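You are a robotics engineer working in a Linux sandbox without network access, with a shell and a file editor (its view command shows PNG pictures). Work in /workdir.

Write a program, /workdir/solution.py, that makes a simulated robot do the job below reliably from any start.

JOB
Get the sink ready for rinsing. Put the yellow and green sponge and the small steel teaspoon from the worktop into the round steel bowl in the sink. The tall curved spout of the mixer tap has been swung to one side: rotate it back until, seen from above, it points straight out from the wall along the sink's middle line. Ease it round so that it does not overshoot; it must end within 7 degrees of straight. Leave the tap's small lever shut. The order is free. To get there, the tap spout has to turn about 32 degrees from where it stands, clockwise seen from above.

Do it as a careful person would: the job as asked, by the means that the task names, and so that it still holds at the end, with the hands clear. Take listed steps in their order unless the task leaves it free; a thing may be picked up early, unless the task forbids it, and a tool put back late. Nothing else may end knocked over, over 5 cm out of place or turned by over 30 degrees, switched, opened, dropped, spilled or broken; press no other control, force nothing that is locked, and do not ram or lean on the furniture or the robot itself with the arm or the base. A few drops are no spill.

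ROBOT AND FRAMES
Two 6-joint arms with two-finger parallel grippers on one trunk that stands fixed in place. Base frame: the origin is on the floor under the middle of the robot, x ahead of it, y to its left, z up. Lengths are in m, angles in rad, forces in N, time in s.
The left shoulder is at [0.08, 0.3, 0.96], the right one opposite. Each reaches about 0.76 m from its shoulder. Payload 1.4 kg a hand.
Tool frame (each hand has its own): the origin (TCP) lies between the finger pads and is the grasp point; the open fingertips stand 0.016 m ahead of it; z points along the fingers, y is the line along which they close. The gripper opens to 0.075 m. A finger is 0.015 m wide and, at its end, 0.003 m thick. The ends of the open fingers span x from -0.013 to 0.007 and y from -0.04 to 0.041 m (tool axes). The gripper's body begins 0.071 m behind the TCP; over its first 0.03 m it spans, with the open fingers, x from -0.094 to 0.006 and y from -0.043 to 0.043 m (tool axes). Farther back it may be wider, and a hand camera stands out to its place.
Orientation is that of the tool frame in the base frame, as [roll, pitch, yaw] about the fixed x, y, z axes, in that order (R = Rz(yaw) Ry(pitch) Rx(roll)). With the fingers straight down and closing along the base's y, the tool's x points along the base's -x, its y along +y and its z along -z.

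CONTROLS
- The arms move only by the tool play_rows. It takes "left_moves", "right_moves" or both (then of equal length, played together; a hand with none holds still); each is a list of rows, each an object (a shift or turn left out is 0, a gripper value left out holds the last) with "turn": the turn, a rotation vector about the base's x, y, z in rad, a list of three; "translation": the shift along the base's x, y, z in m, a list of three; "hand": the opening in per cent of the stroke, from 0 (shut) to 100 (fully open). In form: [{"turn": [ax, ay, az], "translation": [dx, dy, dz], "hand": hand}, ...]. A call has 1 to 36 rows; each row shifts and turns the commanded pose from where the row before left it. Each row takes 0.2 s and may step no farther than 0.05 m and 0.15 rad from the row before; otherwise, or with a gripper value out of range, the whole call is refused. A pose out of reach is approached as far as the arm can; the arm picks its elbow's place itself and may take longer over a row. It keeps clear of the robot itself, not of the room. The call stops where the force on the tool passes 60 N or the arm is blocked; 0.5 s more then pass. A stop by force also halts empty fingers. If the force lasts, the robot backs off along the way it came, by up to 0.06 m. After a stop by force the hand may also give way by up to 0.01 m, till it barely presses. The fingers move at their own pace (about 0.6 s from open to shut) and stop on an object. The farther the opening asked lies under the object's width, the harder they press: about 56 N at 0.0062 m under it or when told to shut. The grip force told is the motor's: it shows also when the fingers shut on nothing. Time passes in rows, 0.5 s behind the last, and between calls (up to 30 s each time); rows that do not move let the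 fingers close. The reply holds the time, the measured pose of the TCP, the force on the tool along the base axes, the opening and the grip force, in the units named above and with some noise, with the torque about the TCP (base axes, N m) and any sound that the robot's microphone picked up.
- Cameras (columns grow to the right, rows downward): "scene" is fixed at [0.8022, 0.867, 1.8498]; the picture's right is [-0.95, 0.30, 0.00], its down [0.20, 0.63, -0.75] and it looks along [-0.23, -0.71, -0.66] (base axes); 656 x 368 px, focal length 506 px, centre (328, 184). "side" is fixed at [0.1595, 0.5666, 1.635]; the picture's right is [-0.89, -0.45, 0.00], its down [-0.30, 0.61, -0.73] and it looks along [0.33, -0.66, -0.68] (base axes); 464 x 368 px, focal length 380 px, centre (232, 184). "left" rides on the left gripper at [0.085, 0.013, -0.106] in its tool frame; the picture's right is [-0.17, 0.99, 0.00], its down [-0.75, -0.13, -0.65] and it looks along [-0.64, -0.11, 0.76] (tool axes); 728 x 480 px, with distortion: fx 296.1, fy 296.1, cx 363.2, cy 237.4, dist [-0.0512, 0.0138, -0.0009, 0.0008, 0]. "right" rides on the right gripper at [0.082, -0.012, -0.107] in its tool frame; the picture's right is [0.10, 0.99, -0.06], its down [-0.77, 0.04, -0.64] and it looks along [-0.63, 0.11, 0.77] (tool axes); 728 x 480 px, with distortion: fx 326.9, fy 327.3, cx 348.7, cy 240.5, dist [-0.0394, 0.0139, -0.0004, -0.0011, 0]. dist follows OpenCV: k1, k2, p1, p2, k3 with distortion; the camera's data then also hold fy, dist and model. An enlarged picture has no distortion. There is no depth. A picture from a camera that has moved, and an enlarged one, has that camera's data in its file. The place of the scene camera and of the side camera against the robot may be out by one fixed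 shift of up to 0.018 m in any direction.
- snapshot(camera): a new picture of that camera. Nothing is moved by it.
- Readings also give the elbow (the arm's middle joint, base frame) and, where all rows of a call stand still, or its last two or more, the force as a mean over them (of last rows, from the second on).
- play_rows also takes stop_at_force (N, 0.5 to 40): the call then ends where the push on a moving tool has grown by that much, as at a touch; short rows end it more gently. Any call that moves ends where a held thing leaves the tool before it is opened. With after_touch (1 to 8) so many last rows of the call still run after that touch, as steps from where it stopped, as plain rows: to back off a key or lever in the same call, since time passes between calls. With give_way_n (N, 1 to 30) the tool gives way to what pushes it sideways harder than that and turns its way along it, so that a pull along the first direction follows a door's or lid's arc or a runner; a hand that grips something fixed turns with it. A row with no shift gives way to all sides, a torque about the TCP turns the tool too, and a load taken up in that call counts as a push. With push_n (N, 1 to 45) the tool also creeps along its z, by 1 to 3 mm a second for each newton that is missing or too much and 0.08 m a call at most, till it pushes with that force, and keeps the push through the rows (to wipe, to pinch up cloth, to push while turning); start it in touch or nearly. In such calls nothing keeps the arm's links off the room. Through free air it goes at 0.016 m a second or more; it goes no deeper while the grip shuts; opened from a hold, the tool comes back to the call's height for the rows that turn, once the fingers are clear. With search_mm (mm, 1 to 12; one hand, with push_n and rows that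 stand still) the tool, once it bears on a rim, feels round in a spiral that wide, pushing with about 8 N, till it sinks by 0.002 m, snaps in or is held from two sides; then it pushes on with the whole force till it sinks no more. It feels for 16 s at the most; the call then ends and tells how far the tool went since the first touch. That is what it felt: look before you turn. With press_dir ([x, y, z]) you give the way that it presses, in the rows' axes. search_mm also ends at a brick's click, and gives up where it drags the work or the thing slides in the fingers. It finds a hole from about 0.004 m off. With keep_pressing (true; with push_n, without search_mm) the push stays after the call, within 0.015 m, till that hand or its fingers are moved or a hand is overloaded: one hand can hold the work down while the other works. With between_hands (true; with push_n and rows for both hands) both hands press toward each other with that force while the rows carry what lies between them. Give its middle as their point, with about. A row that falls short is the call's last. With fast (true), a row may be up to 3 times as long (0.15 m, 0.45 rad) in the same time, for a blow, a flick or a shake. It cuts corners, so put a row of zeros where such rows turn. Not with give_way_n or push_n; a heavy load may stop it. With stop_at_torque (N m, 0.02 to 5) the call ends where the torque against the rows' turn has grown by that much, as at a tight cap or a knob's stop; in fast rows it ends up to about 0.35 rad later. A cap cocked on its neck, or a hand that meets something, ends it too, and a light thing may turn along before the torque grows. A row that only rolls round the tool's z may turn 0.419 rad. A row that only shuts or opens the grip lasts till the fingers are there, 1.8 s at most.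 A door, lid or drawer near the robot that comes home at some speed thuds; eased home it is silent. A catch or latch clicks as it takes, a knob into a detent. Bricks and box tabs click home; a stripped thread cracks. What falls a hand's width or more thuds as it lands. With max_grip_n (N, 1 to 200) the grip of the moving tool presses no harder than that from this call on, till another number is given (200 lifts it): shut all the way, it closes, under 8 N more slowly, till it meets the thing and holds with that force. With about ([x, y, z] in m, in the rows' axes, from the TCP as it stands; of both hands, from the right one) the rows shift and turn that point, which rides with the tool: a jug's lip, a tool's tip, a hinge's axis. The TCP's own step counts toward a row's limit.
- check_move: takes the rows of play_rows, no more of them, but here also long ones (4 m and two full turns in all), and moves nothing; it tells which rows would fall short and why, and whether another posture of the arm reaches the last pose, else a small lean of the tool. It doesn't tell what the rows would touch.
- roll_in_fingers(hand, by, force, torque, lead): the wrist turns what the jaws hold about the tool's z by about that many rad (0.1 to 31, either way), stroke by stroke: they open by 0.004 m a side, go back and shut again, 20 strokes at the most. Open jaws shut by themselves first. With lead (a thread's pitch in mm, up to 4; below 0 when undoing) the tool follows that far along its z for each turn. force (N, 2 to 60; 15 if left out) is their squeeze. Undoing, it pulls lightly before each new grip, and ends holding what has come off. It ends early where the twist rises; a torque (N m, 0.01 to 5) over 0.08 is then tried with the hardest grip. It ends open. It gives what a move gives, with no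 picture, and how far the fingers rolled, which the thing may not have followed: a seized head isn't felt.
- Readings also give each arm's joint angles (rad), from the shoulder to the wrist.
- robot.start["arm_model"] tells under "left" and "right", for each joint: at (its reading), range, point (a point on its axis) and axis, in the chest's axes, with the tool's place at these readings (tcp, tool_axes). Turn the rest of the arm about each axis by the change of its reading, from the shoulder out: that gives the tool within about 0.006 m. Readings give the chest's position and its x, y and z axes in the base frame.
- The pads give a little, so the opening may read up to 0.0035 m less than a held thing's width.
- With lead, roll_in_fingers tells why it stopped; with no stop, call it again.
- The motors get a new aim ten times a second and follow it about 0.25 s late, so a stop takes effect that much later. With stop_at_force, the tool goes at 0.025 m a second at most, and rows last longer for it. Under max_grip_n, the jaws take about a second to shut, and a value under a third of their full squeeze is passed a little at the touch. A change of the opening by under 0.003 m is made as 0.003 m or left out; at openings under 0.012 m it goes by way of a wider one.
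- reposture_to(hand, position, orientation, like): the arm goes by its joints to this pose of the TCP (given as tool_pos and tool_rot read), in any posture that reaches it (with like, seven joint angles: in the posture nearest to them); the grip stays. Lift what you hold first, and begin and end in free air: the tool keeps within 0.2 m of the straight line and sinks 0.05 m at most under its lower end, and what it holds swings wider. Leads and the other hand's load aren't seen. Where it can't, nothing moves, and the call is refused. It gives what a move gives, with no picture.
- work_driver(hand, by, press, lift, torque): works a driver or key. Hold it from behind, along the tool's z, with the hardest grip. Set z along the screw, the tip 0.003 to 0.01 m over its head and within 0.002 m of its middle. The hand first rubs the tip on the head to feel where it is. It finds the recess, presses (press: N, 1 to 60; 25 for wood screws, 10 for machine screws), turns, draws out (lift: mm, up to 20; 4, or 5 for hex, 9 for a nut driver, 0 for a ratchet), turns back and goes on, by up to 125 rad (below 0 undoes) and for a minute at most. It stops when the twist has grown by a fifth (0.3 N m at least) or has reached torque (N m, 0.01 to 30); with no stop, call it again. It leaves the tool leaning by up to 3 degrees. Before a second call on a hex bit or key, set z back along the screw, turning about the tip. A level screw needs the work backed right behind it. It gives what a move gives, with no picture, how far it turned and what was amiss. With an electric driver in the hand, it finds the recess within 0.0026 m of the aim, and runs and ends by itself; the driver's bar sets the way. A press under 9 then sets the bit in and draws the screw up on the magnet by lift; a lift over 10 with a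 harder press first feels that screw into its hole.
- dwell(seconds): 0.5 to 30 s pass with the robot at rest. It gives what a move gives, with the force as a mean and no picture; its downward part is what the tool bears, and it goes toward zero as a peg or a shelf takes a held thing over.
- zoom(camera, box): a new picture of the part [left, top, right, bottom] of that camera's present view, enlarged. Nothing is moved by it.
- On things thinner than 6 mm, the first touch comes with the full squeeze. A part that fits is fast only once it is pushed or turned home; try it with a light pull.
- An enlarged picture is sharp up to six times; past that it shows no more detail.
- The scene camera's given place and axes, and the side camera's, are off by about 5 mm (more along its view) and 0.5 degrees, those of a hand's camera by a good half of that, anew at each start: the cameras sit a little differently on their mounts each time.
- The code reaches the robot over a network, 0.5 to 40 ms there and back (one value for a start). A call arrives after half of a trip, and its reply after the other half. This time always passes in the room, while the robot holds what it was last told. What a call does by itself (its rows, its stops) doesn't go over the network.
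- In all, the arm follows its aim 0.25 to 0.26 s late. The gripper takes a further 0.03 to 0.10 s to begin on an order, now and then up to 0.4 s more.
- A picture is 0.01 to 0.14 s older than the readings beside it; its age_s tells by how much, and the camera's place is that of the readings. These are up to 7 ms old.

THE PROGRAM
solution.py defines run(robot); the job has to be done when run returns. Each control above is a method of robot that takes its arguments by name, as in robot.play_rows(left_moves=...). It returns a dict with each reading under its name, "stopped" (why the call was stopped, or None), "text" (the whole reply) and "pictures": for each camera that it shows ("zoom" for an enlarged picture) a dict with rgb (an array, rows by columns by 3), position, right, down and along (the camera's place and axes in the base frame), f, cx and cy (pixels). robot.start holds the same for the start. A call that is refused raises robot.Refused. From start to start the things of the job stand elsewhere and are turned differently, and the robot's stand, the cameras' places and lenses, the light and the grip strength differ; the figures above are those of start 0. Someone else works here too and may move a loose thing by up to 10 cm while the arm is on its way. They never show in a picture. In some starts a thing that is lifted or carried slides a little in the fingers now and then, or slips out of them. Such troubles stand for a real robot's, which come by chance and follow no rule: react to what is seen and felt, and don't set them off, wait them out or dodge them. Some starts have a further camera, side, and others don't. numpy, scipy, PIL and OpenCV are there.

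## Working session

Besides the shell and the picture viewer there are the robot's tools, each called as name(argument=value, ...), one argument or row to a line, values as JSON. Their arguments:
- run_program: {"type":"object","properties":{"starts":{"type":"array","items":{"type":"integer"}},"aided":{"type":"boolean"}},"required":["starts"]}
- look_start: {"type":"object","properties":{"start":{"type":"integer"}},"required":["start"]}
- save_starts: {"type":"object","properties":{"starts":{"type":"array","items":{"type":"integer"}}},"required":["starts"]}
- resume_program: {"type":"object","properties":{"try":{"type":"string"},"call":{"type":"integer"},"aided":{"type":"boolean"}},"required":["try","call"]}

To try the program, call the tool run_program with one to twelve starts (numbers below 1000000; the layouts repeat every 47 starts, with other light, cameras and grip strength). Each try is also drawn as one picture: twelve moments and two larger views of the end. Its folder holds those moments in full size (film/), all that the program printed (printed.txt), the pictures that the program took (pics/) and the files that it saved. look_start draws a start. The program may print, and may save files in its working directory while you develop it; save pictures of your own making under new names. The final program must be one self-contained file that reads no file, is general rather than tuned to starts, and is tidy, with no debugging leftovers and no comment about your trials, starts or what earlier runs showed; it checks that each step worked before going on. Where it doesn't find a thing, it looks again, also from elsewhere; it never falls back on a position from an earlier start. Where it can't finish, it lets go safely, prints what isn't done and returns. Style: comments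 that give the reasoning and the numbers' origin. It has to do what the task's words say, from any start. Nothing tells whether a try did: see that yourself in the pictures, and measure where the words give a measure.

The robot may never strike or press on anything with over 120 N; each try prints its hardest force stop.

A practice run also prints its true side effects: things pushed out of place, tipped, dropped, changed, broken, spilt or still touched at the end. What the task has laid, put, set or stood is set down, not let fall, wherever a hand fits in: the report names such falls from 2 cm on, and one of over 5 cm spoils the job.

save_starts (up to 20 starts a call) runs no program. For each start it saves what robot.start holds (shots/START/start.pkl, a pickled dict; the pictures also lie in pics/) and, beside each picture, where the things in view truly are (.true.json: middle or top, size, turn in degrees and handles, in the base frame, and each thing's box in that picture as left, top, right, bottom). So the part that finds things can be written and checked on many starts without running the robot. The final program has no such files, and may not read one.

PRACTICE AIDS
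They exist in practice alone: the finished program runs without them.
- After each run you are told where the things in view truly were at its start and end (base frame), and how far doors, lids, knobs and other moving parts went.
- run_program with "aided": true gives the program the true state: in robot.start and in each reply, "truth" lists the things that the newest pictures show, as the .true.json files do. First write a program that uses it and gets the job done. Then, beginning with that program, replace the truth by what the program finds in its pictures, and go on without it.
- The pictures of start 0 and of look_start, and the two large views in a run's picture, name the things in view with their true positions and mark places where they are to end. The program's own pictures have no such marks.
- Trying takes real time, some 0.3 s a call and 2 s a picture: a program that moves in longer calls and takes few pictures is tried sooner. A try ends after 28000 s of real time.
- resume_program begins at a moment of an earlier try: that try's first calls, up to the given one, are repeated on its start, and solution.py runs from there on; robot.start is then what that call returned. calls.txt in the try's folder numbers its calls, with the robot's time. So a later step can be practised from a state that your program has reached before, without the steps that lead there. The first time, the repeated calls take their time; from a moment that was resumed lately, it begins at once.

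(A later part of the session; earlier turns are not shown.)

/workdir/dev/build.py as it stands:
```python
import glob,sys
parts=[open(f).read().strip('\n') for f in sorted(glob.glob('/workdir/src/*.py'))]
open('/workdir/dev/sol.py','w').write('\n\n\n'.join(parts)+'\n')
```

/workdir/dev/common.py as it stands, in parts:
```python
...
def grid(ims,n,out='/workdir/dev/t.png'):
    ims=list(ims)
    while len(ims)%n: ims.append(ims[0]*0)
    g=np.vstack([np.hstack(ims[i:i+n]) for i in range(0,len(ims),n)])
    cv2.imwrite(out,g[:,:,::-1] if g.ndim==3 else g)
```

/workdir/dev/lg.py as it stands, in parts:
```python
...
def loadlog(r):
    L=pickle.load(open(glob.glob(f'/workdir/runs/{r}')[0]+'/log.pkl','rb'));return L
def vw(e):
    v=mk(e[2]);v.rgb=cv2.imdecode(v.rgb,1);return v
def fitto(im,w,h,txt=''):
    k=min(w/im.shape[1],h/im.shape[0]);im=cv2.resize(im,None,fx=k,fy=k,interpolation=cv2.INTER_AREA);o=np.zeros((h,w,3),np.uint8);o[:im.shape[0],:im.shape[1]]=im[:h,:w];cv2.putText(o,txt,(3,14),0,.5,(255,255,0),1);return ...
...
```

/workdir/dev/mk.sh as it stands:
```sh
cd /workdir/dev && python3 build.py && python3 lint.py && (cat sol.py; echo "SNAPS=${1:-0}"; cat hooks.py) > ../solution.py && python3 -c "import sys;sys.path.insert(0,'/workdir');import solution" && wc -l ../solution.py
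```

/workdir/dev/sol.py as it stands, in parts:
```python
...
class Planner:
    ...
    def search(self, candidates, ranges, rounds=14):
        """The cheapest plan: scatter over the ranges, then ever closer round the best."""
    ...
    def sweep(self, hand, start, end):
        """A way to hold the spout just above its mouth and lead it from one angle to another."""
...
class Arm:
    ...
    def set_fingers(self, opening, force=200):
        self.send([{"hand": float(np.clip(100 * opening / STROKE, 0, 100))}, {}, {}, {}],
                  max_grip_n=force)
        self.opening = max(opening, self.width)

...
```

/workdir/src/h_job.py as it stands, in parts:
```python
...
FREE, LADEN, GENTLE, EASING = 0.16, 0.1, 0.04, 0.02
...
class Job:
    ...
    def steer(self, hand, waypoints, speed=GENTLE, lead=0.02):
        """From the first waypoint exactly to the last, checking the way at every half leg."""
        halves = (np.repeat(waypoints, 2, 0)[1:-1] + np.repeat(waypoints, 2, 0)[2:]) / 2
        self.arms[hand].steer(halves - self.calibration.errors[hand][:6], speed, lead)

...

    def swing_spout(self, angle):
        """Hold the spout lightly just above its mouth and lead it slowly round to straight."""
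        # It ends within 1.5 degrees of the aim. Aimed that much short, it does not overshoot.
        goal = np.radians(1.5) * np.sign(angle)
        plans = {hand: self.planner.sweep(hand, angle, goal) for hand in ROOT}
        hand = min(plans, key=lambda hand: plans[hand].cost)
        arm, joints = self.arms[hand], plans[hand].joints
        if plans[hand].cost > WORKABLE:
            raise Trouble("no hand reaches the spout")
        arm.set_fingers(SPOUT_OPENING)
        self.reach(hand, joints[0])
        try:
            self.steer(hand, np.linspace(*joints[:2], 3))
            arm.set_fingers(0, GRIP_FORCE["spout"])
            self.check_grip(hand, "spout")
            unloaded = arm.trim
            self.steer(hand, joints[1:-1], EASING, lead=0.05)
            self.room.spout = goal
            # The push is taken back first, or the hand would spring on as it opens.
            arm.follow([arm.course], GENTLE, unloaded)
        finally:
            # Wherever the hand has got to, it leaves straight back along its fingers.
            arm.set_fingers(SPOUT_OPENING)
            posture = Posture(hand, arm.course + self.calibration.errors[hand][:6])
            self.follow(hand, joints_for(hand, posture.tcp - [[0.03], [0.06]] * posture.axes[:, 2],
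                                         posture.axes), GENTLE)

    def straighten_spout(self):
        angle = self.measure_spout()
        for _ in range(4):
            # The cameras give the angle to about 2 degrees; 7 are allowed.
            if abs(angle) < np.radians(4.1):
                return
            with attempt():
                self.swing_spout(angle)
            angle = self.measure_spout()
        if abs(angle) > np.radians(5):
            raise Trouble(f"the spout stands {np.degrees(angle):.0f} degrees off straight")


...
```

```bash
cd /workdir && cat > dev/sp.py <<'E'
import sys,re,numpy as np
num=lambda s:[float(x) for x in re.findall(r'-?\d+\.?\d*',s)]
for r in sys.argv[1:]:
    L=open(f'/workdir/runs/{r}/trace.txt').read().split('\n'); on=False
    for l in L:
        if 'sweep left' in l: sw=num(l)[1:]; on=1; rows=[]
        elif on==1 and re.search('fingers \w+ 0',l): on=2
        elif on==2 and 'steer' in l: rows.append(num(l)[1:])
        elif on and ' spout' in l:
            on=0; a=np.array(rows)
            print(r[3:],sw,'->',l.split()[2],l.split()[-1])
            f=lambda v:' '.join('%d'%round(x) for x in v)
            if len(a): print('  trimx',f(a[:,0]),'| trimy',f(a[:,1]),'| missy',f(a[:,4]),'| Fy',f(a[:,8]),'| w %.1f %.1f'%(a[0,10],a[-1,10]))
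E
python dev/sp.py $(cd runs; ls -d 015* 013_start{8,17,22})
```

```text
_start17 [0.0, -11.0, 5.6, 93.6, 232.8, 5.0] -> 2.0 1.7
  trimx 3 2 -1 -2 -3 -2 -2 -1 0 2 3 | trimy 0 2 6 9 11 14 16 18 22 19 0 | missy -2 -3 -3 -2 -2 -2 -3 -3 3 3 0 | Fy -6 -4 -3 -4 -4 -4 -4 -4 -4 -3 0 | w 22.6 22.4
_start22 [0.0, 2.4, -8.3, 96.2, 224.7, 4.1] -> -0.5 -1.0
  trimx 4 4 2 1 0 0 -1 0 -1 1 4 | trimy 1 4 5 7 7 8 6 5 4 1 1 | missy -3 -1 -2 0 -1 2 1 1 4 5 4 | Fy -3 -3 -4 -2 -2 -2 -2 -2 -2 -4 -4 | w 22.8 22.5
_start8 [0.0, -9.8, 3.4, 90.6, 223.1, 4.9] -> 0.0 -0.6
  trimx 2 -5 -8 -8 -7 -6 -7 -9 -8 -8 2 | trimy 2 4 4 4 3 2 2 4 2 3 2 | missy -2 0 0 1 0 0 -2 1 -1 1 0 | Fy 1 1 1 1 0 1 1 3 1 3 -3 | w 22.8 22.9
_start1 [0.0, -2.6, -2.7, 97.8, 234.8, 4.6] -> 3.0 2.5
  trimx 3 -1 -3 -4 -4 -3 -3 -3 -4 -5 3 | trimy 1 8 10 11 8 6 4 5 6 8 1 | missy -7 -2 -2 3 2 2 0 -1 -2 -2 -2 | Fy -4 -4 -3 -2 -2 -2 -1 0 -2 -3 0 | w 22.1 22.1
_start13 [0.1, -21.4, 13.6, 102.4, 222.0, 3.5] -> 1.5 1.0
  trimx 4 2 2 4 5 8 10 13 4 -2 4 | trimy 0 5 10 17 26 36 43 47 8 -13 0 | missy -4 -5 -7 -9 -10 -7 -4 39 20 1 3 | Fy -4 -6 -4 -4 -7 -6 -8 -2 -2 -1 4 | w 22.6 22.0
_start19 [0.0, -7.3, -8.9, 98.2, 222.3, 4.6] -> 4.0 3.7
  trimx 4 2 -1 0 -1 -1 -1 0 0 0 4 | trimy 0 4 6 7 7 8 8 9 9 11 0 | missy -4 -2 -1 0 -1 -1 -1 0 -2 -1 -2 | Fy -2 -4 -3 -3 -1 -2 -3 -3 -1 -2 0 | w 23.3 23.3
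_start24 [0.7, -41.6, -22.2, 112.2, 222.0, -1.1] -> 3.5 2.8
  trimx 3 1 0 0 -1 -1 -1 -1 -1 -1 3 | trimy 1 3 2 1 0 1 2 3 4 7 1 | missy -2 1 1 1 -1 -1 -1 -1 -3 -2 -2 | Fy -5 -4 -4 -3 -3 -3 -3 -3 -3 -2 0 | w 23.8 23.8
_start25 [0.7, -40.3, -36.6, 109.8, 222.0, -1.2] -> 5.0 5.6
  trimx 3 1 0 -1 0 0 0 1 2 4 3 | trimy 1 2 2 3 2 3 5 8 9 9 1 | missy -2 0 -1 2 -2 -2 -3 -1 0 -4 -4 | Fy -3 -4 -4 -3 -3 -4 -4 -4 -2 -2 -1 | w 23.1 22.8
_start25 [0.0, 1.5, -1.3, 97.8, 222.6, 4.6] -> 3.0 3.2
  trimx 4 2 1 -1 -2 -3 -4 -4 -4 -4 4 | trimy 1 0 1 3 6 8 11 14 14 15 1 | missy 0 -1 -2 -2 -3 -3 -2 -1 -1 0 -2 | Fy -3 -4 -2 -2 -4 -5 -5 -5 -5 -5 1 | w 22.8 22.8
_start29 [0.0, -19.7, 5.2, 101.3, 222.0, 3.6] -> 3.0 2.9
  trimx 3 -1 -3 -4 -5 -5 -6 -8 -7 -7 3 | trimy 2 3 0 -3 -10 -16 -20 -20 -17 -10 2 | missy -2 3 3 6 6 5 0 -3 -7 -6 -3 | Fy -2 -2 -1 -1 0 2 2 0 0 0 0 | w 21.6 22.4
_start4 [0.1, -24.5, -4.6, 102.7, 222.0, 3.3] -> 5.0 4.7
  trimx 4 0 0 -1 -1 -1 -1 -1 0 0 4 | trimy 0 3 2 3 3 5 8 11 13 17 0 | missy -3 1 -1 0 -2 -3 -3 -2 -4 -2 -4 | Fy -2 -4 -3 -3 -3 -3 -3 -4 -2 -3 0 | w 22.3 22.3
_start4 [0.0, 8.8, -2.8, 87.8, 236.0, 4.4] -> 2.5 2.1
  trimx 3 2 0 -1 -2 -3 -4 -4 -5 -5 3 | trimy 1 1 0 -1 -2 -5 -5 -4 -4 -5 1 | missy 0 2 1 1 2 0 -1 0 1 0 3 | Fy -1 -2 -2 -1 -1 -2 -3 -2 -1 -1 1 | w 21.6 21.6
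_start5 [0.0, -11.7, -6.1, 98.7, 222.0, 4.0] -> 4.0 3.4
  trimx 2 -1 -3 -3 -3 -3 -3 -3 -3 -3 2 | trimy 0 3 4 5 4 4 4 6 6 9 0 | missy -2 -1 -1 1 0 0 -2 0 -2 -1 -1 | Fy -4 -4 -2 -1 -2 -2 -2 -2 -2 -2 -1 | w 22.4 22.4/workdir/dev/sp.py:7: SyntaxWarning: invalid escape sequence '\w'
  elif on==1 and re.search('fingers \w+ 0',l): on=2
```

```bash
cd /workdir && cat dev/lg.py dev/tv.py; grep -B8 TROUBLE runs/015_start4/trace.txt | cut -c1-110; ls runs/015_start4 runs/015_start4/film
```

```text
from data import *
import glob
def loadlog(r):
    L=pickle.load(open(glob.glob(f'/workdir/runs/{r}')[0]+'/log.pkl','rb'));return L
def vw(e):
    v=mk(e[2]);v.rgb=cv2.imdecode(v.rgb,1);return v
def fitto(im,w,h,txt=''):
    k=min(w/im.shape[1],h/im.shape[0]);im=cv2.resize(im,None,fx=k,fy=k,interpolation=cv2.INTER_AREA);o=np.zeros((h,w,3),np.uint8);o[:im.shape[0],:im.shape[1]]=im[:h,:w];cv2.putText(o,txt,(3,14),0,.5,(255,255,0),1);return o
if __name__=='__main__':
    L=loadlog(sys.argv[1]);n=int(sys.argv[2]);sel=[int(x) for x in sys.argv[3:]] or range(len(L['views']));w=1900//n
    C.grid([fitto(vw(L['views'][i]).rgb,w,w*2//3,'%d %s %.0f'%(i,*L['views'][i][:2])) for i in sel],n)
from lg import *
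# views taken just before each TROUBLE of the given runs
ims=[]
for r in sys.argv[1:]:
    L=loadlog(r)
    for l in open(f'/workdir/runs/{r}/trace.txt'):
        if 'TROUBLE' in l:
            t=float(l.split()[0]);i=max(i for i,e in enumerate(L['views']) if e[1]<=t+.5)
            ims.append(fitto(vw(L['views'][i]).rgb,560,373,'%s %d %s %.0f'%(r,i,*L['views'][i][:2])))
C.grid(ims[:9],3)
 140 speckle [ 1.5  1.  -1.2] [ 0.2 -0.5 -0. ] sd 0.3
 140   cal left 5 2.1 [ 5.7 20.5 -1.  22.5  2.5] [ 1.3  0.6 -0.2  0.2  1.6 -1.1]
 140 find sponge (array([-400.5, -305.2]), 17) err [0.6 1.7] []
 144    steer left [0. 0. 0.] miss [-1.  -0.   4.3] 0.5 F [-4.2  7.1 -1.2] w 74.9
 146    steer left [ 1.   0.  -4.3] miss [-0.1 -0.5  2.8] 0.8 F [-1.3  1.1  0.3] w 74.9
 146 speckle [-1.2 -0.8 -0.8] [ 0.1 -0.4 -0.3] sd 0.2
 146   cal left 6 1.9 [ 5.3 20.8 -0.9 23.   2.3] [ 1.3  0.6 -0.1  0.2  1.6 -1.1]
 146 find sponge None  []
 146 TROUBLE the left hand does not see the sponge where it was
runs/015_start4:
calls.txt
film
film.png
log.pkl
pics
printed.txt
solution.py
trace.txt

runs/015_start4/film:
00_0s.png
01_28s.png
02_66s.png
03_101s.png
04_154s.png
05_196s.png
06_248s.png
07_326s.png
08_399s.png
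09_449s.png
10_528s.png
11_591s.png
```

```bash
cd /workdir/dev && cat > gr.py <<'E'
from lg import *
# chosen views: run:index or run:grip
ims=[]
for a in sys.argv[1:]:
    r,k=a.split(':');L=loadlog(r);V=L['views']
    idx=[i for i,e in enumerate(V) if e[0]=='grip'] if k=='grip' else [max(i for i,e in enumerate(V) if e[1]<=float(t)+.5) for t in k.split(',')]
    ims+=[fitto(vw(V[i]).rgb,420,280,'%s %s %.0f'%(r[4:],*V[i][:2])) for i in idx]
C.grid(ims,4)
E
python gr.py 015_start4:140,146 015_start24:167,185,200 015_start29:260,280,295
```

```text
(no output)
```

View /workdir/dev/t.png

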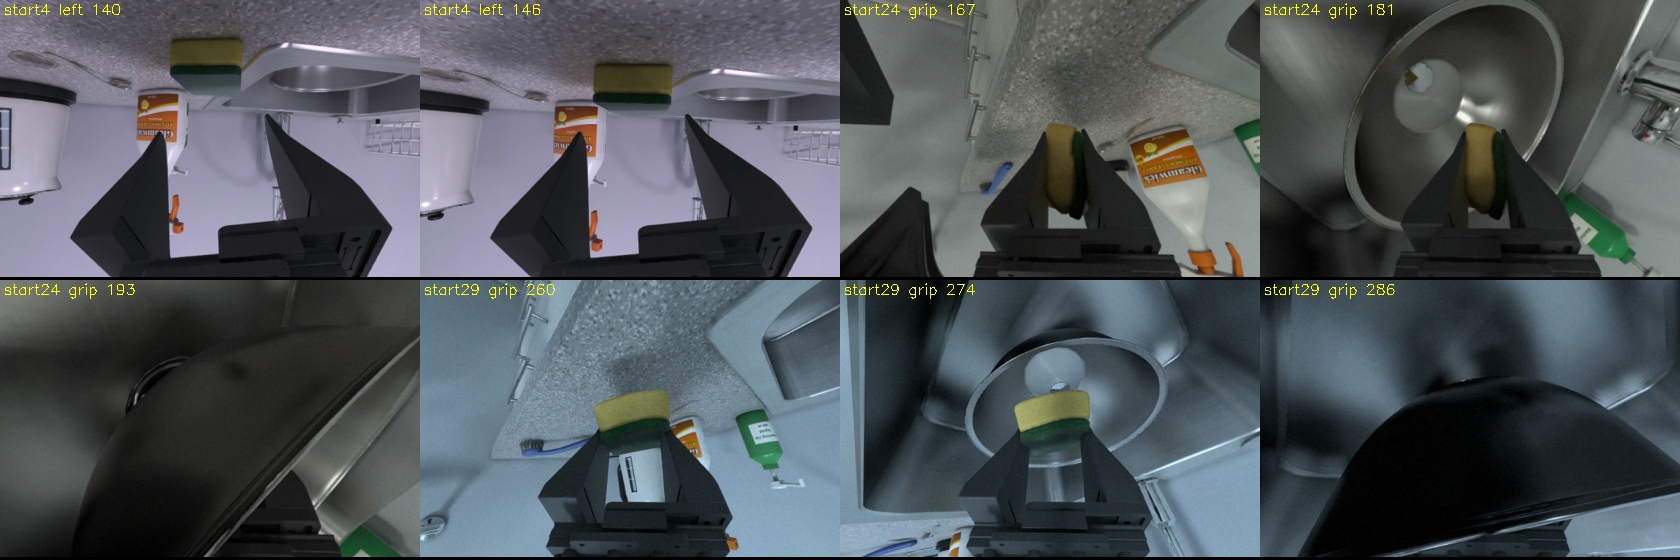

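```bash
cd /workdir && python - <<'E'
p='src/h_job.py'; s=open(p).read()
def rep(a,b):
    global s
    assert s.count(a)==1,(s.count(a),a)
    s=s.replace(a,b)
rep('''    def swing_spout(self, angle):
        """Hold the spout lightly just above its mouth and lead it slowly round to straight."""
        # It ends within 1.5 degrees of the aim. Aimed that much short, it does not overshoot.
        goal = np.radians(1.5) * np.sign(angle)
''','''    def swing_spout(self, angle, lead):
        """Take the spout between the fingers just above its mouth and lead it slowly round to
        straight. It trails the soft hand by a degree or two, so it stops just short."""
''')
rep('sweep(hand, angle, goal)','sweep(hand, angle, 0.0)')
rep('self.room.spout = goal','self.room.spout = 0.0')
rep('''            unloaded = arm.trim
            self.steer(hand, joints[1:-1], EASING, lead=0.05)
''','''            # Clamped, the tube would wind up the wrist and then slip. With 2 mm of play on each
            # side it turns freely in the fingers, yet cannot run ahead.
            arm.set_fingers(arm.width + 0.004)
            unloaded = arm.trim
            self.steer(hand, joints[1:-1], EASING, lead)
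''')
rep('''        for _ in range(4):
            # The cameras give''','''        # Each go may push harder than the one before, in case the swivel is stiff.
        for lead in (0.025, 0.04, 0.055, 0.07):
            # The cameras give''')
rep('self.swing_spout(angle)','self.swing_spout(angle, lead)')
open(p,'w').write(s)
E
sed -i "s/re.search('fingers/re.search(r'fingers/" dev/sp.py; bash dev/mk.sh 1
```

```text
undefined set() set() unused set() long [459, 783, 784, 1081, 1082, 1132, 1178, 1191, 1218, 1230, 1246, 1247]
1931 ../solution.py
```

run_program(
  starts=[60,2,3,6,9,10,11,12,14,15,18,21],
  aided=true,
)

```text
start 60: the program ran to its end; ended at 643 s after 302 calls; force stops 0; side effects: teaspoon was dropped, not set down; teaspoon was let fall 6 cm into its place; picture: runs/016_start60/film.png
truly, at the start (base frame, m): sponge middle [0.412, -0.246, 0.92]; steel mixing bowl middle [0.68, 0.122, 0.799], turned -43.0 degrees; teaspoon middle [0.539, -0.336, 0.911], turned -144.0 degrees; tap spout middle [0.835, 0.075, 1.172], turned to 32.0 degrees (shut 0.0, open 60.0); dish brush middle [0.35, -0.575, 0.924], turned -93.0 degrees; kettle switch middle [0.584, -0.568, 0.942], turned to 0.0 degrees (shut 0.0, open 14.0); top drawer middle [0.536, -0.482, 0.775], slid to 0.0 (shut 0.0, open 0.467); kettle base plug middle [0.518, -0.769, 1.072], turned 173.0 degrees; kettle base cord middle [0.57, -0.711, 0.936]
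truly, at the end (base frame, m): sponge middle [0.672, 0.121, 0.757]; steel mixing bowl middle [0.675, 0.122, 0.799], turned -44.0 degrees; teaspoon middle [0.67, 0.108, 0.778], turned -147.0 degrees; tap spout middle [0.828, 0.115, 1.172], turned to 1.0 degrees (shut 0.0, open 60.0); dish brush middle [0.35, -0.575, 0.924], turned -93.0 degrees; top drawer middle [0.536, -0.482, 0.775], slid to 0.0 (shut 0.0, open 0.467); spray bottle trigger middle [0.665, -0.292, 1.126], turned to -0.0 degrees (shut 0.0, open 20.0)
truly, parts that move: tap spout turns from 0 (shut) to 60 (open) degrees: 32 at the start, 1 to 32.5 on the way, 1 at the end; kettle switch turns from 0 (shut) to 14 (open) degrees: 0 at the start, 0 to 0 on the way, 0 at the end; top drawer slides from 0 (shut) to 467 (open) mm: 0 at the start, 0 to 0 on the way, 0 at the end; spray bottle trigger turns from 0 (shut) to 20 (open) degrees: -0 at the start, -0 to -0 on the way, -0 at the end; kettle lid turns from 0 (shut) to 82 (open) degrees: -0 at the start, -0 to -0 on the way, -0 at the end; washing-up liquid pump slides from 0 (shut) to 13 (open) mm: -0 at the start, -0 to -0 on the way, -0 at the end; second drawer slides from 0 (shut) to 467 (open) mm: 0 at the start, 0 to 0 on the way, 0 at the end; tap lever turns from 0 (shut) to 40 (open) degrees: 0 at the start, 0 to 0 on the way, 0 at the end
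Setback: the right hand cannot get into the bowl.
Done: sponge and teaspoon lie in the bowl, and the spout stands 1.0 degrees off straight.

start 2: the program did not end by itself; ended at 209 s after 113 calls; force stops 0; side effects: sponge was dropped, not set down; sponge was let fall 20 cm into its place; picture: runs/016_start2/film.png
truly, at the start (base frame, m): sponge middle [0.483, -0.146, 0.907]; steel mixing bowl middle [0.658, 0.182, 0.786], turned 179.0 degrees; teaspoon middle [0.645, -0.214, 0.898], turned 38.0 degrees; tap spout middle [0.842, 0.194, 1.156], turned to 32.0 degrees (shut 0.0, open 60.0); dish brush middle [0.563, -0.517, 0.91], turned -106.0 degrees; top drawer middle [0.668, -0.407, 0.763], slid to 0.0 (shut 0.0, open 0.463)
truly, at the end (base frame, m): sponge middle [0.546, 0.342, 0.741]; steel mixing bowl middle [0.658, 0.182, 0.786], turned 179.0 degrees; teaspoon middle [0.645, -0.214, 0.898], turned 38.0 degrees; tap spout middle [0.842, 0.194, 1.156], turned to 32.0 degrees (shut 0.0, open 60.0); dish brush middle [0.563, -0.517, 0.91], turned -106.0 degrees
truly, parts that move: tap spout turns from 0 (shut) to 60 (open) degrees: 32 at the start, 32 to 32 on the way, 32 at the end; top drawer slides from 0 (shut) to 463 (open) mm: 0 at the start, 0 to 0 on the way, 0 at the end; kettle switch turns from 0 (shut) to 14 (open) degrees: 0 at the start, 0 to 0 on the way, 0 at the end; spray bottle trigger turns from 0 (shut) to 20 (open) degrees: -0 at the start, -0 to -0 on the way, -0 at the end; washing-up liquid pump slides from 0 (shut) to 13 (open) mm: -0 at the start, -0 to -0 on the way, -0 at the end; kettle lid turns from 0 (shut) to 82 (open) degrees: -0 at the start, -0 to -0 on the way, -0 at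 the end; second drawer slides from 0 (shut) to 463 (open) mm: 0 at the start, 0 to 0 on the way, 0 at the end; tap lever turns from 0 (shut) to 40 (open) degrees: 0 at the start, 0 to 0 on the way, 0 at the end

start 3: the program ran to its end; ended at 640 s after 285 calls; force stops 0; side effects: none; picture: runs/016_start3/film.png
truly, at the start (base frame, m): sponge middle [0.464, -0.156, 0.957]; steel mixing bowl middle [0.602, 0.227, 0.83], turned 106.0 degrees; teaspoon middle [0.599, -0.277, 0.947], turned 147.0 degrees; tap spout middle [0.808, 0.191, 1.219], turned to 32.0 degrees (shut 0.0, open 60.0); dish brush middle [0.528, -0.541, 0.96], turned -121.0 degrees
truly, at the end (base frame, m): sponge middle [0.6, 0.224, 0.787]; steel mixing bowl middle [0.602, 0.227, 0.83], turned 106.0 degrees; teaspoon middle [0.599, 0.208, 0.808], turned -118.0 degrees; tap spout middle [0.791, 0.23, 1.219], turned to 0.9 degrees (shut 0.0, open 60.0); dish brush middle [0.528, -0.541, 0.96], turned -121.0 degrees
truly, parts that move: tap spout turns from 0 (shut) to 60 (open) degrees: 32 at the start, 0.9 to 32 on the way, 0.9 at the end; spray bottle trigger turns from 0 (shut) to 20 (open) degrees: -0 at the start, -0 to -0 on the way, -0 at the end; top drawer slides from 0 (shut) to 487 (open) mm: 0 at the start, 0 to 0 on the way, 0 at the end; kettle switch turns from 0 (shut) to 14 (open) degrees: 0 at the start, 0 to 0 on the way, 0 at the end; kettle lid turns from 0 (shut) to 82 (open) degrees: -0 at the start, -0 to -0 on the way, -0 at the end; washing-up liquid pump slides from 0 (shut) to 13 (open) mm: -0 at the start, -0 to -0 on the way, -0 at the end; tap lever turns from 0 (shut) to 40 (open) degrees: 0 at the start, 0 to 0 on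 the way, 0 at the end; second drawer slides from 0 (shut) to 487 (open) mm: 0 at the start, 0 to 0 on the way, 0 at the end
Setback: the right hand does not see the teaspoon where it was.
Setback: something holds the left hand back.
Done: sponge and teaspoon lie in the bowl, and the spout stands 1.0 degrees off straight.

start 6: the program ran to its end; ended at 522 s after 251 calls; force stops 0; side effects: none; picture: runs/016_start6/film.png
truly, at the start (base frame, m): sponge middle [0.47, -0.094, 0.903]; steel mixing bowl middle [0.693, 0.267, 0.782], turned -2.0 degrees; teaspoon middle [0.527, -0.262, 0.894], turned -101.0 degrees; tap spout middle [0.828, 0.197, 1.154], turned to 32.0 degrees (shut 0.0, open 60.0); dish brush middle [0.445, -0.488, 0.906], turned -112.0 degrees; kettle base plug middle [0.532, -0.649, 1.054], turned 175.0 degrees; kettle switch middle [0.593, -0.447, 0.925], turned to 0.0 degrees (shut 0.0, open 14.0); kettle base cord middle [0.583, -0.59, 0.919]; top drawer middle [0.544, -0.363, 0.759], slid to 0.0 (shut 0.0, open 0.465)
truly, at the end (base frame, m): sponge middle [0.688, 0.252, 0.746]; steel mixing bowl middle [0.693, 0.267, 0.782], turned -2.0 degrees; teaspoon middle [0.678, 0.252, 0.768], turned 26.0 degrees; tap spout middle [0.821, 0.236, 1.154], turned to 1.4 degrees (shut 0.0, open 60.0); dish brush middle [0.445, -0.488, 0.906], turned -112.0 degrees; kettle switch middle [0.593, -0.447, 0.925], turned to 0.0 degrees (shut 0.0, open 14.0); top drawer middle [0.544, -0.363, 0.759], slid to 0.0 (shut 0.0, open 0.465)
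truly, parts that move: tap spout turns from 0 (shut) to 60 (open) degrees: 32 at the start, 1.4 to 32.7 on the way, 1.4 at the end; kettle switch turns from 0 (shut) to 14 (open) degrees: 0 at the start, 0 to 0 on the way, 0 at the end; top drawer slides from 0 (shut) to 465 (open) mm: 0 at the start, 0 to 0 on the way, 0 at the end; kettle lid turns from 0 (shut) to 82 (open) degrees: -0 at the start, -0 to -0 on the way, -0 at the end; spray bottle trigger turns from 0 (shut) to 20 (open) degrees: -0 at the start, -0 to -0 on the way, -0 at the end; washing-up liquid pump slides from 0 (shut) to 13 (open) mm: -0 at the start, -0 to -0 on the way, -0 at the end; second drawer slides from 0 (shut) to 465 (open) mm: 0 at the start, 0 to 0 on the way, 0 at the end; tap lever turns from 0 (shut) to 40 (open) degrees: 0 at the start, 0 to 0 on the way, 0 at the end
Done: sponge and teaspoon lie in the bowl, and the spout stands 2.0 degrees off straight.

start 9: the program ran to its end; ended at 566 s after 270 calls; force stops 0; side effects: none; picture: runs/016_start9/film.png
truly, at the start (base frame, m): sponge middle [0.417, -0.239, 0.898]; steel mixing bowl middle [0.649, 0.178, 0.778], turned 73.0 degrees; teaspoon middle [0.555, -0.134, 0.89], turned -43.0 degrees; tap spout middle [0.782, 0.146, 1.147], turned to 32.0 degrees (shut 0.0, open 60.0); dish brush middle [0.402, -0.588, 0.902], turned -99.0 degrees; kettle switch middle [0.61, -0.513, 0.92], turned to 0.0 degrees (shut 0.0, open 14.0); kettle base plug middle [0.568, -0.717, 1.048], turned -180.0 degrees; top drawer middle [0.553, -0.434, 0.755], slid to 0.0 (shut 0.0, open 0.461); kettle base cord middle [0.612, -0.654, 0.914]
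truly, at the end (base frame, m): sponge middle [0.635, 0.186, 0.742]; steel mixing bowl middle [0.649, 0.178, 0.778], turned 73.0 degrees; teaspoon middle [0.628, 0.193, 0.764], turned -28.0 degrees; tap spout middle [0.771, 0.183, 1.147], turned to 2.7 degrees (shut 0.0, open 60.0); dish brush middle [0.402, -0.588, 0.902], turned -99.0 degrees; top drawer middle [0.553, -0.434, 0.755], slid to 0.0 (shut 0.0, open 0.461)
truly, parts that move: tap spout turns from 0 (shut) to 60 (open) degrees: 32 at the start, 2.7 to 33.4 on the way, 2.7 at the end; kettle switch turns from 0 (shut) to 14 (open) degrees: 0 at the start, 0 to 0 on the way, 0 at the end; top drawer slides from 0 (shut) to 461 (open) mm: 0 at the start, 0 to 0 on the way, 0 at the end; spray bottle trigger turns from 0 (shut) to 20 (open) degrees: -0 at the start, -0 to -0 on the way, -0 at the end; kettle lid turns from 0 (shut) to 82 (open) degrees: -0 at the start, -0 to -0 on the way, -0 at the end; washing-up liquid pump slides from 0 (shut) to 13 (open) mm: -0 at the start, -0 to -0 on the way, -0 at the end; second drawer slides from 0 (shut) to 461 (open) mm: 0 at the start, 0 to 0 on the way, 0 at the end; tap lever turns from 0 (shut) to 40 (open) degrees: 0 at the start, 0 to 0 on the way, 0 at the end
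Setback: the teaspoon does not stay where it was seen.
Setback: the left arm was stopped: stopped in row 13 (left hand): the held thing left the tool; the commanded pose is now the measured one.
Done: sponge and teaspoon lie in the bowl, and the spout stands 3.0 degrees off straight.

start 10: the program ran to its end; ended at 1024 s after 461 calls; force stops 0; side effects: teaspoon was dropped, not set down; teaspoon was let fall 15 cm into its place; picture: runs/016_start10/film.png
truly, at the start (base frame, m): sponge middle [0.455, 0.035, 0.95]; steel mixing bowl middle [0.622, 0.437, 0.823], turned -89.0 degrees; teaspoon middle [0.618, 0.104, 0.94], turned -94.0 degrees; tap spout middle [0.804, 0.442, 1.211], turned to 32.0 degrees (shut 0.0, open 60.0); dish brush middle [0.44, -0.218, 0.955], turned -78.0 degrees; top drawer middle [0.63, -0.19, 0.799], slid to 0.0 (shut 0.0, open 0.485); spray bottle middle [0.776, 0.054, 1.071], turned -105.0 degrees; washing-up liquid middle [0.858, 0.147, 1.008], turned -33.0 degrees; tap lever middle [0.873, 0.431, 1.006], turned to 0.0 degrees (shut 0.0, open 40.0); kettle switch middle [0.698, -0.266, 0.972], turned to 0.0 degrees (shut 0.0, open 14.0); kettle base cord middle [0.717, -0.413, 0.966]; second drawer middle [0.63, -0.19, 0.653], slid to 0.0 (shut 0.0, open 0.485)
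truly, at the end (base frame, m): sponge middle [0.622, 0.423, 0.785]; steel mixing bowl middle [0.622, 0.437, 0.823], turned -89.0 degrees; teaspoon middle [0.603, 0.28, 0.767], turned -10.0 degrees; tap spout middle [0.788, 0.48, 1.211], turned to 1.7 degrees (shut 0.0, open 60.0); dish brush middle [0.44, -0.218, 0.955], turned -78.0 degrees
truly, parts that move: tap spout turns from 0 (shut) to 60 (open) degrees: 32 at the start, 1.7 to 33.2 on the way, 1.7 at the end; top drawer slides from 0 (shut) to 485 (open) mm: 0 at the start, 0 to 0 on the way, 0 at the end; tap lever turns from 0 (shut) to 40 (open) degrees: 0 at the start, 0 to 0 on the way, 0 at the end; kettle switch turns from 0 (shut) to 14 (open) degrees: 0 at the start, 0 to 0 on the way, 0 at the end; second drawer slides from 0 (shut) to 485 (open) mm: 0 at the start, 0 to 0 on the way, 0 at the end; spray bottle trigger turns from 0 (shut) to 20 (open) degrees: -0 at the start, -0 to -0 on the way, -0 at the end; washing-up liquid pump slides from 0 (shut) to 13 (open) mm: -0 at the start, -0 to -0 on the way, -0 at the end; kettle lid turns from 0 (shut) to 82 (open) degrees: -0 at the start, -0 to -0 on the way, -0 at the end
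Setback: the left arm was stopped: stopped in row 12 (left hand): the held thing left the tool; the commanded pose is now the measured one.
Setback: the teaspoon was not found on the worktop.
Setback: the teaspoon was not found on the worktop.
Setback: the teaspoon was not found on the worktop.
Setback: the teaspoon was not found on the worktop.
Setback: the teaspoon was not found on the worktop.
Setback: the teaspoon was not found on the worktop.
Not done with the teaspoon: the teaspoon is not seen in the bowl.

start 11: the program ran to its end; ended at 450 s after 195 calls; force stops 0; side effects: none; picture: runs/016_start11/film.png
truly, at the start (base frame, m): sponge middle [0.485, -0.2, 0.953]; steel mixing bowl middle [0.627, 0.312, 0.826], turned 174.0 degrees; teaspoon middle [0.565, -0.09, 0.944], turned 69.0 degrees; tap spout middle [0.843, 0.211, 1.216], turned to 32.0 degrees (shut 0.0, open 60.0); dish brush middle [0.437, -0.546, 0.957], turned -38.0 degrees; kettle switch middle [0.617, -0.473, 0.976], turned to 0.0 degrees (shut 0.0, open 14.0); kettle base plug middle [0.559, -0.687, 1.111], turned 176.0 degrees; top drawer middle [0.563, -0.386, 0.802], slid to 0.0 (shut 0.0, open 0.488); kettle base cord middle [0.611, -0.623, 0.969]
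truly, at the end (base frame, m): sponge middle [0.625, 0.304, 0.784]; steel mixing bowl middle [0.627, 0.312, 0.826], turned 174.0 degrees; teaspoon middle [0.642, 0.299, 0.805], turned 112.0 degrees; tap spout middle [0.833, 0.251, 1.216], turned to 1.8 degrees (shut 0.0, open 60.0); dish brush middle [0.437, -0.546, 0.957], turned -38.0 degrees; top drawer middle [0.563, -0.386, 0.802], slid to 0.0 (shut 0.0, open 0.488); kettle switch middle [0.617, -0.473, 0.976], turned to 0.0 degrees (shut 0.0, open 14.0)
truly, parts that move: tap spout turns from 0 (shut) to 60 (open) degrees: 32 at the start, 1.8 to 32.7 on the way, 1.8 at the end; kettle switch turns from 0 (shut) to 14 (open) degrees: 0 at the start, 0 to 0 on the way, 0 at the end; top drawer slides from 0 (shut) to 488 (open) mm: 0 at the start, 0 to 0 on the way, 0 at the end; kettle lid turns from 0 (shut) to 82 (open) degrees: -0 at the start, -0 to -0 on the way, -0 at the end; spray bottle trigger turns from 0 (shut) to 20 (open) degrees: -0 at the start, -0 to -0 on the way, -0 at the end; second drawer slides from 0 (shut) to 488 (open) mm: 0 at the start, 0 to 0 on the way, 0 at the end; washing-up liquid pump slides from 0 (shut) to 13 (open) mm: -0 at the start, -0 to -0 on the way, -0 at the end; tap lever turns from 0 (shut) to 40 (open) degrees: 0 at the start, 0 to 0 on the way, 0 at the end
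Done: sponge and teaspoon lie in the bowl, and the spout stands 2.0 degrees off straight.

start 12: the program ran to its end; ended at 688 s after 281 calls; force stops 0; side effects: none; picture: runs/016_start12/film.png
truly, at the start (base frame, m): sponge middle [0.505, -0.177, 0.952]; steel mixing bowl middle [0.672, 0.336, 0.826], turned 144.0 degrees; teaspoon middle [0.528, -0.02, 0.943], turned -175.0 degrees; tap spout middle [0.825, 0.35, 1.214], turned to 32.0 degrees (shut 0.0, open 60.0); dish brush middle [0.579, -0.454, 0.955], turned -74.0 degrees; top drawer middle [0.655, -0.283, 0.801], slid to 0.0 (shut 0.0, open 0.485); tap lever middle [0.894, 0.339, 1.009], turned to 0.0 degrees (shut 0.0, open 40.0); second drawer middle [0.655, -0.283, 0.655], slid to 0.0 (shut 0.0, open 0.485); kettle switch middle [0.724, -0.359, 0.974], turned to 0.0 degrees (shut 0.0, open 14.0)
truly, at the end (base frame, m): sponge middle [0.671, 0.335, 0.782]; steel mixing bowl middle [0.672, 0.336, 0.826], turned 144.0 degrees; teaspoon middle [0.66, 0.35, 0.803], turned 152.0 degrees; tap spout middle [0.808, 0.39, 1.214], turned to 0.8 degrees (shut 0.0, open 60.0); dish brush middle [0.579, -0.454, 0.955], turned -74.0 degrees
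truly, parts that move: tap spout turns from 0 (shut) to 60 (open) degrees: 32 at the start, 0.8 to 32.2 on the way, 0.8 at the end; top drawer slides from 0 (shut) to 485 (open) mm: 0 at the start, 0 to 0 on the way, 0 at the end; tap lever turns from 0 (shut) to 40 (open) degrees: 0 at the start, 0 to 0 on the way, 0 at the end; second drawer slides from 0 (shut) to 485 (open) mm: 0 at the start, 0 to 0 on the way, 0 at the end; kettle switch turns from 0 (shut) to 14 (open) degrees: 0 at the start, 0 to 0 on the way, 0 at the end; spray bottle trigger turns from 0 (shut) to 20 (open) degrees: -0 at the start, -0 to -0 on the way, -0 at the end; kettle lid turns from 0 (shut) to 82 (open) degrees: -0 at the start, -0 to -0 on the way, -0 at the end; washing-up liquid pump slides from 0 (shut) to 13 (open) mm: -0 at the start, -0 to -0 on the way, -0 at the end
Setback: the left hand does not see the teaspoon where it was.
Setback: the left hand does not see the teaspoon where it was.
Done: sponge and teaspoon lie in the bowl, and the spout stands 1.0 degrees off straight.

start 14: the program did not end by itself; ended at 271 s after 132 calls; force stops 0; side effects: teaspoon is still touched; picture: runs/016_start14/film.png
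truly, at the start (base frame, m): sponge middle [0.4, -0.173, 0.928]; steel mixing bowl middle [0.656, 0.112, 0.804], turned -130.0 degrees; teaspoon middle [0.596, -0.243, 0.918], turned 54.0 degrees; tap spout middle [0.79, 0.167, 1.184], turned to 32.0 degrees (shut 0.0, open 60.0); dish brush middle [0.423, -0.49, 0.931], turned -89.0 degrees; top drawer middle [0.614, -0.45, 0.78], slid to 0.0 (shut 0.0, open 0.475); plug middle [0.83, 0.406, 0.927], turned -87.0 degrees; tap lever middle [0.858, 0.155, 0.983], turned to 0.0 degrees (shut 0.0, open 40.0); second drawer middle [0.614, -0.45, 0.636], slid to 0.0 (shut 0.0, open 0.475); kettle switch middle [0.68, -0.526, 0.949], turned to 0.0 degrees (shut 0.0, open 14.0); dish rack middle [0.567, 0.726, 0.974], turned -2.0 degrees
truly, at the end (base frame, m): sponge middle [0.641, 0.105, 0.767]; steel mixing bowl middle [0.656, 0.112, 0.804], turned -130.0 degrees; teaspoon middle [0.537, -0.196, 0.967], turned 55.0 degrees; tap spout middle [0.79, 0.167, 1.184], turned to 32.0 degrees (shut 0.0, open 60.0); spray bottle middle [0.702, -0.177, 1.046], turned -39.0 degrees; spray bottle trigger middle [0.673, -0.153, 1.137], turned to -0.0 degrees (shut 0.0, open 20.0); washing-up liquid middle [0.855, -0.149, 0.985], turned -66.0 degrees; top drawer middle [0.614, -0.45, 0.78], slid to 0.0 (shut 0.0, open 0.475); washing-up liquid pump middle [0.844, -0.153, 1.09], slid to -0.0 (shut 0.0, open 0.013); dish brush middle [0.423, -0.49, 0.931], turned -89.0 degrees; kettle switch middle [0.68, -0.526, 0.949], turned to 0.0 degrees (shut 0.0, open 14.0); kettle base middle [0.771, -0.461, 0.923], turned -84.0 degrees; kettle middle [0.774, -0.492, 1.025], turned -84.0 degrees; kettle lid middle [0.772, -0.464, 1.126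], turned to -0.0 degrees (shut 0.0, open 82.0); second drawer middle [0.614, -0.45, 0.636], slid to 0.0 (shut 0.0, open 0.475)
truly, parts that move: tap spout turns from 0 (shut) to 60 (open) degrees: 32 at the start, 32 to 32 on the way, 32 at the end; top drawer slides from 0 (shut) to 475 (open) mm: 0 at the start, 0 to 0 on the way, 0 at the end; tap lever turns from 0 (shut) to 40 (open) degrees: 0 at the start, 0 to 0 on the way, 0 at the end; second drawer slides from 0 (shut) to 475 (open) mm: 0 at the start, 0 to 0 on the way, 0 at the end; kettle switch turns from 0 (shut) to 14 (open) degrees: 0 at the start, 0 to 0 on the way, 0 at the end; spray bottle trigger turns from 0 (shut) to 20 (open) degrees: -0 at the start, -0 to -0 on the way, -0 at the end; kettle lid turns from 0 (shut) to 82 (open) degrees: -0 at the start, -0 to -0 on the way, -0 at the end; washing-up liquid pump slides from 0 (shut) to 13 (open) mm: -0 at the start, -0 to -0 on the way, -0 at the end

start 15: the program ran to its end; ended at 528 s after 237 calls; force stops 0; side effects: teaspoon was let fall 2 cm into its place; picture: runs/016_start15/film.png
truly, at the start (base frame, m): sponge middle [0.47, -0.134, 0.913]; steel mixing bowl middle [0.623, 0.241, 0.792], turned -46.0 degrees; teaspoon middle [0.586, -0.312, 0.904], turned 140.0 degrees; tap spout middle [0.831, 0.207, 1.163], turned to 32.0 degrees (shut 0.0, open 60.0); dish brush middle [0.523, -0.549, 0.917], turned -69.0 degrees; top drawer middle [0.645, -0.392, 0.769], slid to 0.0 (shut 0.0, open 0.464); second drawer middle [0.645, -0.392, 0.628], slid to 0.0 (shut 0.0, open 0.464); kettle switch middle [0.708, -0.467, 0.934], turned to 0.0 degrees (shut 0.0, open 14.0)
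truly, at the end (base frame, m): sponge middle [0.618, 0.27, 0.763]; steel mixing bowl middle [0.622, 0.241, 0.792], turned -46.0 degrees; teaspoon middle [0.645, 0.226, 0.755], turned -155.0 degrees; tap spout middle [0.817, 0.246, 1.163], turned to 0.5 degrees (shut 0.0, open 60.0); dish brush middle [0.523, -0.549, 0.917], turned -69.0 degrees
truly, parts that move: tap spout turns from 0 (shut) to 60 (open) degrees: 32 at the start, 0.5 to 32.2 on the way, 0.5 at the end; top drawer slides from 0 (shut) to 464 (open) mm: 0 at the start, 0 to 0 on the way, 0 at the end; second drawer slides from 0 (shut) to 464 (open) mm: 0 at the start, 0 to 0 on the way, 0 at the end; kettle switch turns from 0 (shut) to 14 (open) degrees: 0 at the start, 0 to 0 on the way, 0 at the end; spray bottle trigger turns from 0 (shut) to 20 (open) degrees: -0 at the start, -0 to -0 on the way, -0 at the end; kettle lid turns from 0 (shut) to 82 (open) degrees: -0 at the start, -0 to -0 on the way, -0 at the end; washing-up liquid pump slides from 0 (shut) to 13 (open) mm: -0 at the start, -0 to -0 on the way, -0 at the end; tap lever turns from 0 (shut) to 40 (open) degrees: 0 at the start, 0 to 0 on the way, 0 at the end
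Done: sponge and teaspoon lie in the bowl, and the spout stands 1.0 degrees off straight.

start 18: the program ran to its end; ended at 455 s after 224 calls; force stops 0; side effects: none; picture: runs/016_start18/film.png
truly, at the start (base frame, m): sponge middle [0.424, -0.13, 0.919]; steel mixing bowl middle [0.693, 0.243, 0.796], turned 78.0 degrees; teaspoon middle [0.572, -0.1, 0.91], turned 97.0 degrees; tap spout middle [0.823, 0.168, 1.175], turned to 32.0 degrees (shut 0.0, open 60.0); dish brush middle [0.364, -0.403, 0.924], turned -114.0 degrees; kettle switch middle [0.581, -0.49, 0.941], turned to 0.0 degrees (shut 0.0, open 14.0); kettle base plug middle [0.518, -0.696, 1.073], turned 175.0 degrees; kettle base cord middle [0.57, -0.635, 0.935]; top drawer middle [0.531, -0.403, 0.772], slid to 0.0 (shut 0.0, open 0.475); kettle middle [0.68, -0.475, 1.017], turned -95.0 degrees
truly, at the end (base frame, m): sponge middle [0.689, 0.247, 0.753]; steel mixing bowl middle [0.69, 0.244, 0.796], turned 78.0 degrees; teaspoon middle [0.672, 0.252, 0.773], turned 132.0 degrees; tap spout middle [0.815, 0.209, 1.175], turned to 1.1 degrees (shut 0.0, open 60.0); dish brush middle [0.364, -0.403, 0.924], turned -114.0 degrees; top drawer middle [0.531, -0.403, 0.772], slid to 0.0 (shut 0.0, open 0.475); kettle switch middle [0.581, -0.49, 0.941], turned to 0.0 degrees (shut 0.0, open 14.0)
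truly, parts that move: tap spout turns from 0 (shut) to 60 (open) degrees: 32 at the start, 1.1 to 32 on the way, 1.1 at the end; kettle switch turns from 0 (shut) to 14 (open) degrees: 0 at the start, 0 to 0 on the way, 0 at the end; top drawer slides from 0 (shut) to 475 (open) mm: 0 at the start, 0 to 0 on the way, 0 at the end; kettle lid turns from 0 (shut) to 82 (open) degrees: -0 at the start, -0 to -0 on the way, -0 at the end; spray bottle trigger turns from 0 (shut) to 20 (open) degrees: -0 at the start, -0 to -0 on the way, -0 at the end; washing-up liquid pump slides from 0 (shut) to 13 (open) mm: -0 at the start, -0 to -0 on the way, -0 at the end; second drawer slides from 0 (shut) to 475 (open) mm: 0 at the start, 0 to 0 on the way, 0 at the end; tap lever turns from 0 (shut) to 40 (open) degrees: 0 at the start, 0 to 0 on the way, 0 at the end
Setback: the left hand does not see the teaspoon where it was.
Done: sponge and teaspoon lie in the bowl, and the spout stands 1.5 degrees off straight.

start 21: the program did not end by itself; ended at 202 s after 102 calls; force stops 0; side effects: none; picture: runs/016_start21/film.png
truly, at the start (base frame, m): sponge middle [0.546, -0.171, 0.946]; steel mixing bowl middle [0.577, 0.303, 0.82], turned -117.0 degrees; teaspoon middle [0.565, -0.065, 0.936], turned -140.0 degrees; tap spout middle [0.804, 0.235, 1.206], turned to 32.0 degrees (shut 0.0, open 60.0); dish brush middle [0.491, -0.481, 0.95], turned -131.0 degrees
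truly, at the end (base frame, m): sponge middle [0.416, -0.08, 0.946]; steel mixing bowl middle [0.577, 0.303, 0.82], turned -117.0 degrees; teaspoon middle [0.565, -0.065, 0.936], turned -140.0 degrees; tap spout middle [0.804, 0.235, 1.206], turned to 32.0 degrees (shut 0.0, open 60.0); dish brush middle [0.491, -0.481, 0.95], turned -131.0 degrees
truly, parts that move: tap spout turns from 0 (shut) to 60 (open) degrees: 32 at the start, 32 to 32 on the way, 32 at the end; kettle switch turns from 0 (shut) to 14 (open) degrees: 0 at the start, 0 to 0 on the way, 0 at the end; top drawer slides from 0 (shut) to 484 (open) mm: 0 at the start, 0 to 0 on the way, 0 at the end; spray bottle trigger turns from 0 (shut) to 20 (open) degrees: -0 at the start, -0 to -0 on the way, -0 at the end; second drawer slides from 0 (shut) to 484 (open) mm: 0 at the start, 0 to 0 on the way, 0 at the end; kettle lid turns from 0 (shut) to 82 (open) degrees: -0 at the start, -0 to -0 on the way, -0 at the end; washing-up liquid pump slides from 0 (shut) to 13 (open) mm: -0 at the start, -0 to -0 on the way, -0 at the end
```

```bash
cd /workdir; free -m | head -2; dmesg 2>/dev/null | tail -3; cat /sys/fs/cgroup/memory.events /sys/fs/cgroup/memory.max /sys/fs/cgroup/memory.peak 2>/dev/null | tr '\n' ' '; for s in 2 14 21; do echo "== $s"; ls runs/016_start$s | tr '\n' ' '; cat runs/016_start$s/printed.txt; tail -4 runs/016_start$s/trace.txt | cut -c1-200; tail -2 runs/016_start$s/calls.txt; done
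```

```text
               total        used        free      shared  buff/cache   available
Mem:            3984         313        3720          13         149        3671
== 2
calls.txt film film.png pics printed.txt solution.py trace.txt  187 find teaspoon (array([-302.5, -434. ]), 34) err [ 1.5 -2.4] [0.73, 0.49, 0.24]
 187 find teaspoon (array([-302.5, -434. ]), 33) err [ 1.5 -2.4] [1.02, 1.0, 0.97]
 208 speckle [-7.9  2.7 -3.6] [-0.5 -0.8 -0.4] sd 5.0
 208   cal left 7 3.5 [-8.6 12.5  4.7 12.2 -2.1] [ 0.9  0.1 -0.4  2.2  0.4 -1.2]
112 208.8 s zoom
113 208.8 s zoom
== 14
calls.txt film film.png pics printed.txt solution.py trace.txt  264    steer right [ 4.2  0.8 -0.1] miss [-0.9 -1.2  3.9] 0.3 F [-5.3 -1.8  1.2] w 26.1
 267    fingers right 0 30 miss [-0.6 -1.1  4.2] 0.3 F [-5.7 -1.6  0. ] w 5.6 31.2
 270    follow right 0.04 miss [ 0.9  2.  -6.6] 0.6 F [3.9 1.8 1.1] w 5.6
 270 release 2.2 fall 11 [-25.5  -0.4] [51.1 11.6 -0.6]
131 270.4 s play_rows
132 270.7 s snapshot
== 21
calls.txt film film.png pics printed.txt solution.py trace.txt  184    steer right [ 0.4 -0.3  4.4] miss [0.  1.7 6.8] 0.8 F [1.4 1.3 1. ] w 51.5
 186    steer right [ 0.4 -2.  -2.4] miss [-0.6  0.8  2.9] 0.6 F [-0.5  0.2  1.3] w 51.5
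 188    fingers right 75 200 miss [-0.5  0.6  3. ] 0.7 F [-1.3 -0.2  0.7] w 74.9 0.1
 190    follow right 0.1 miss [ 0.3 -2.6  1.6] 0.3 F [-3.3 -4.7 -2.6] w 74.9
101 202.0 s zoom
102 202.1 s zoom
```

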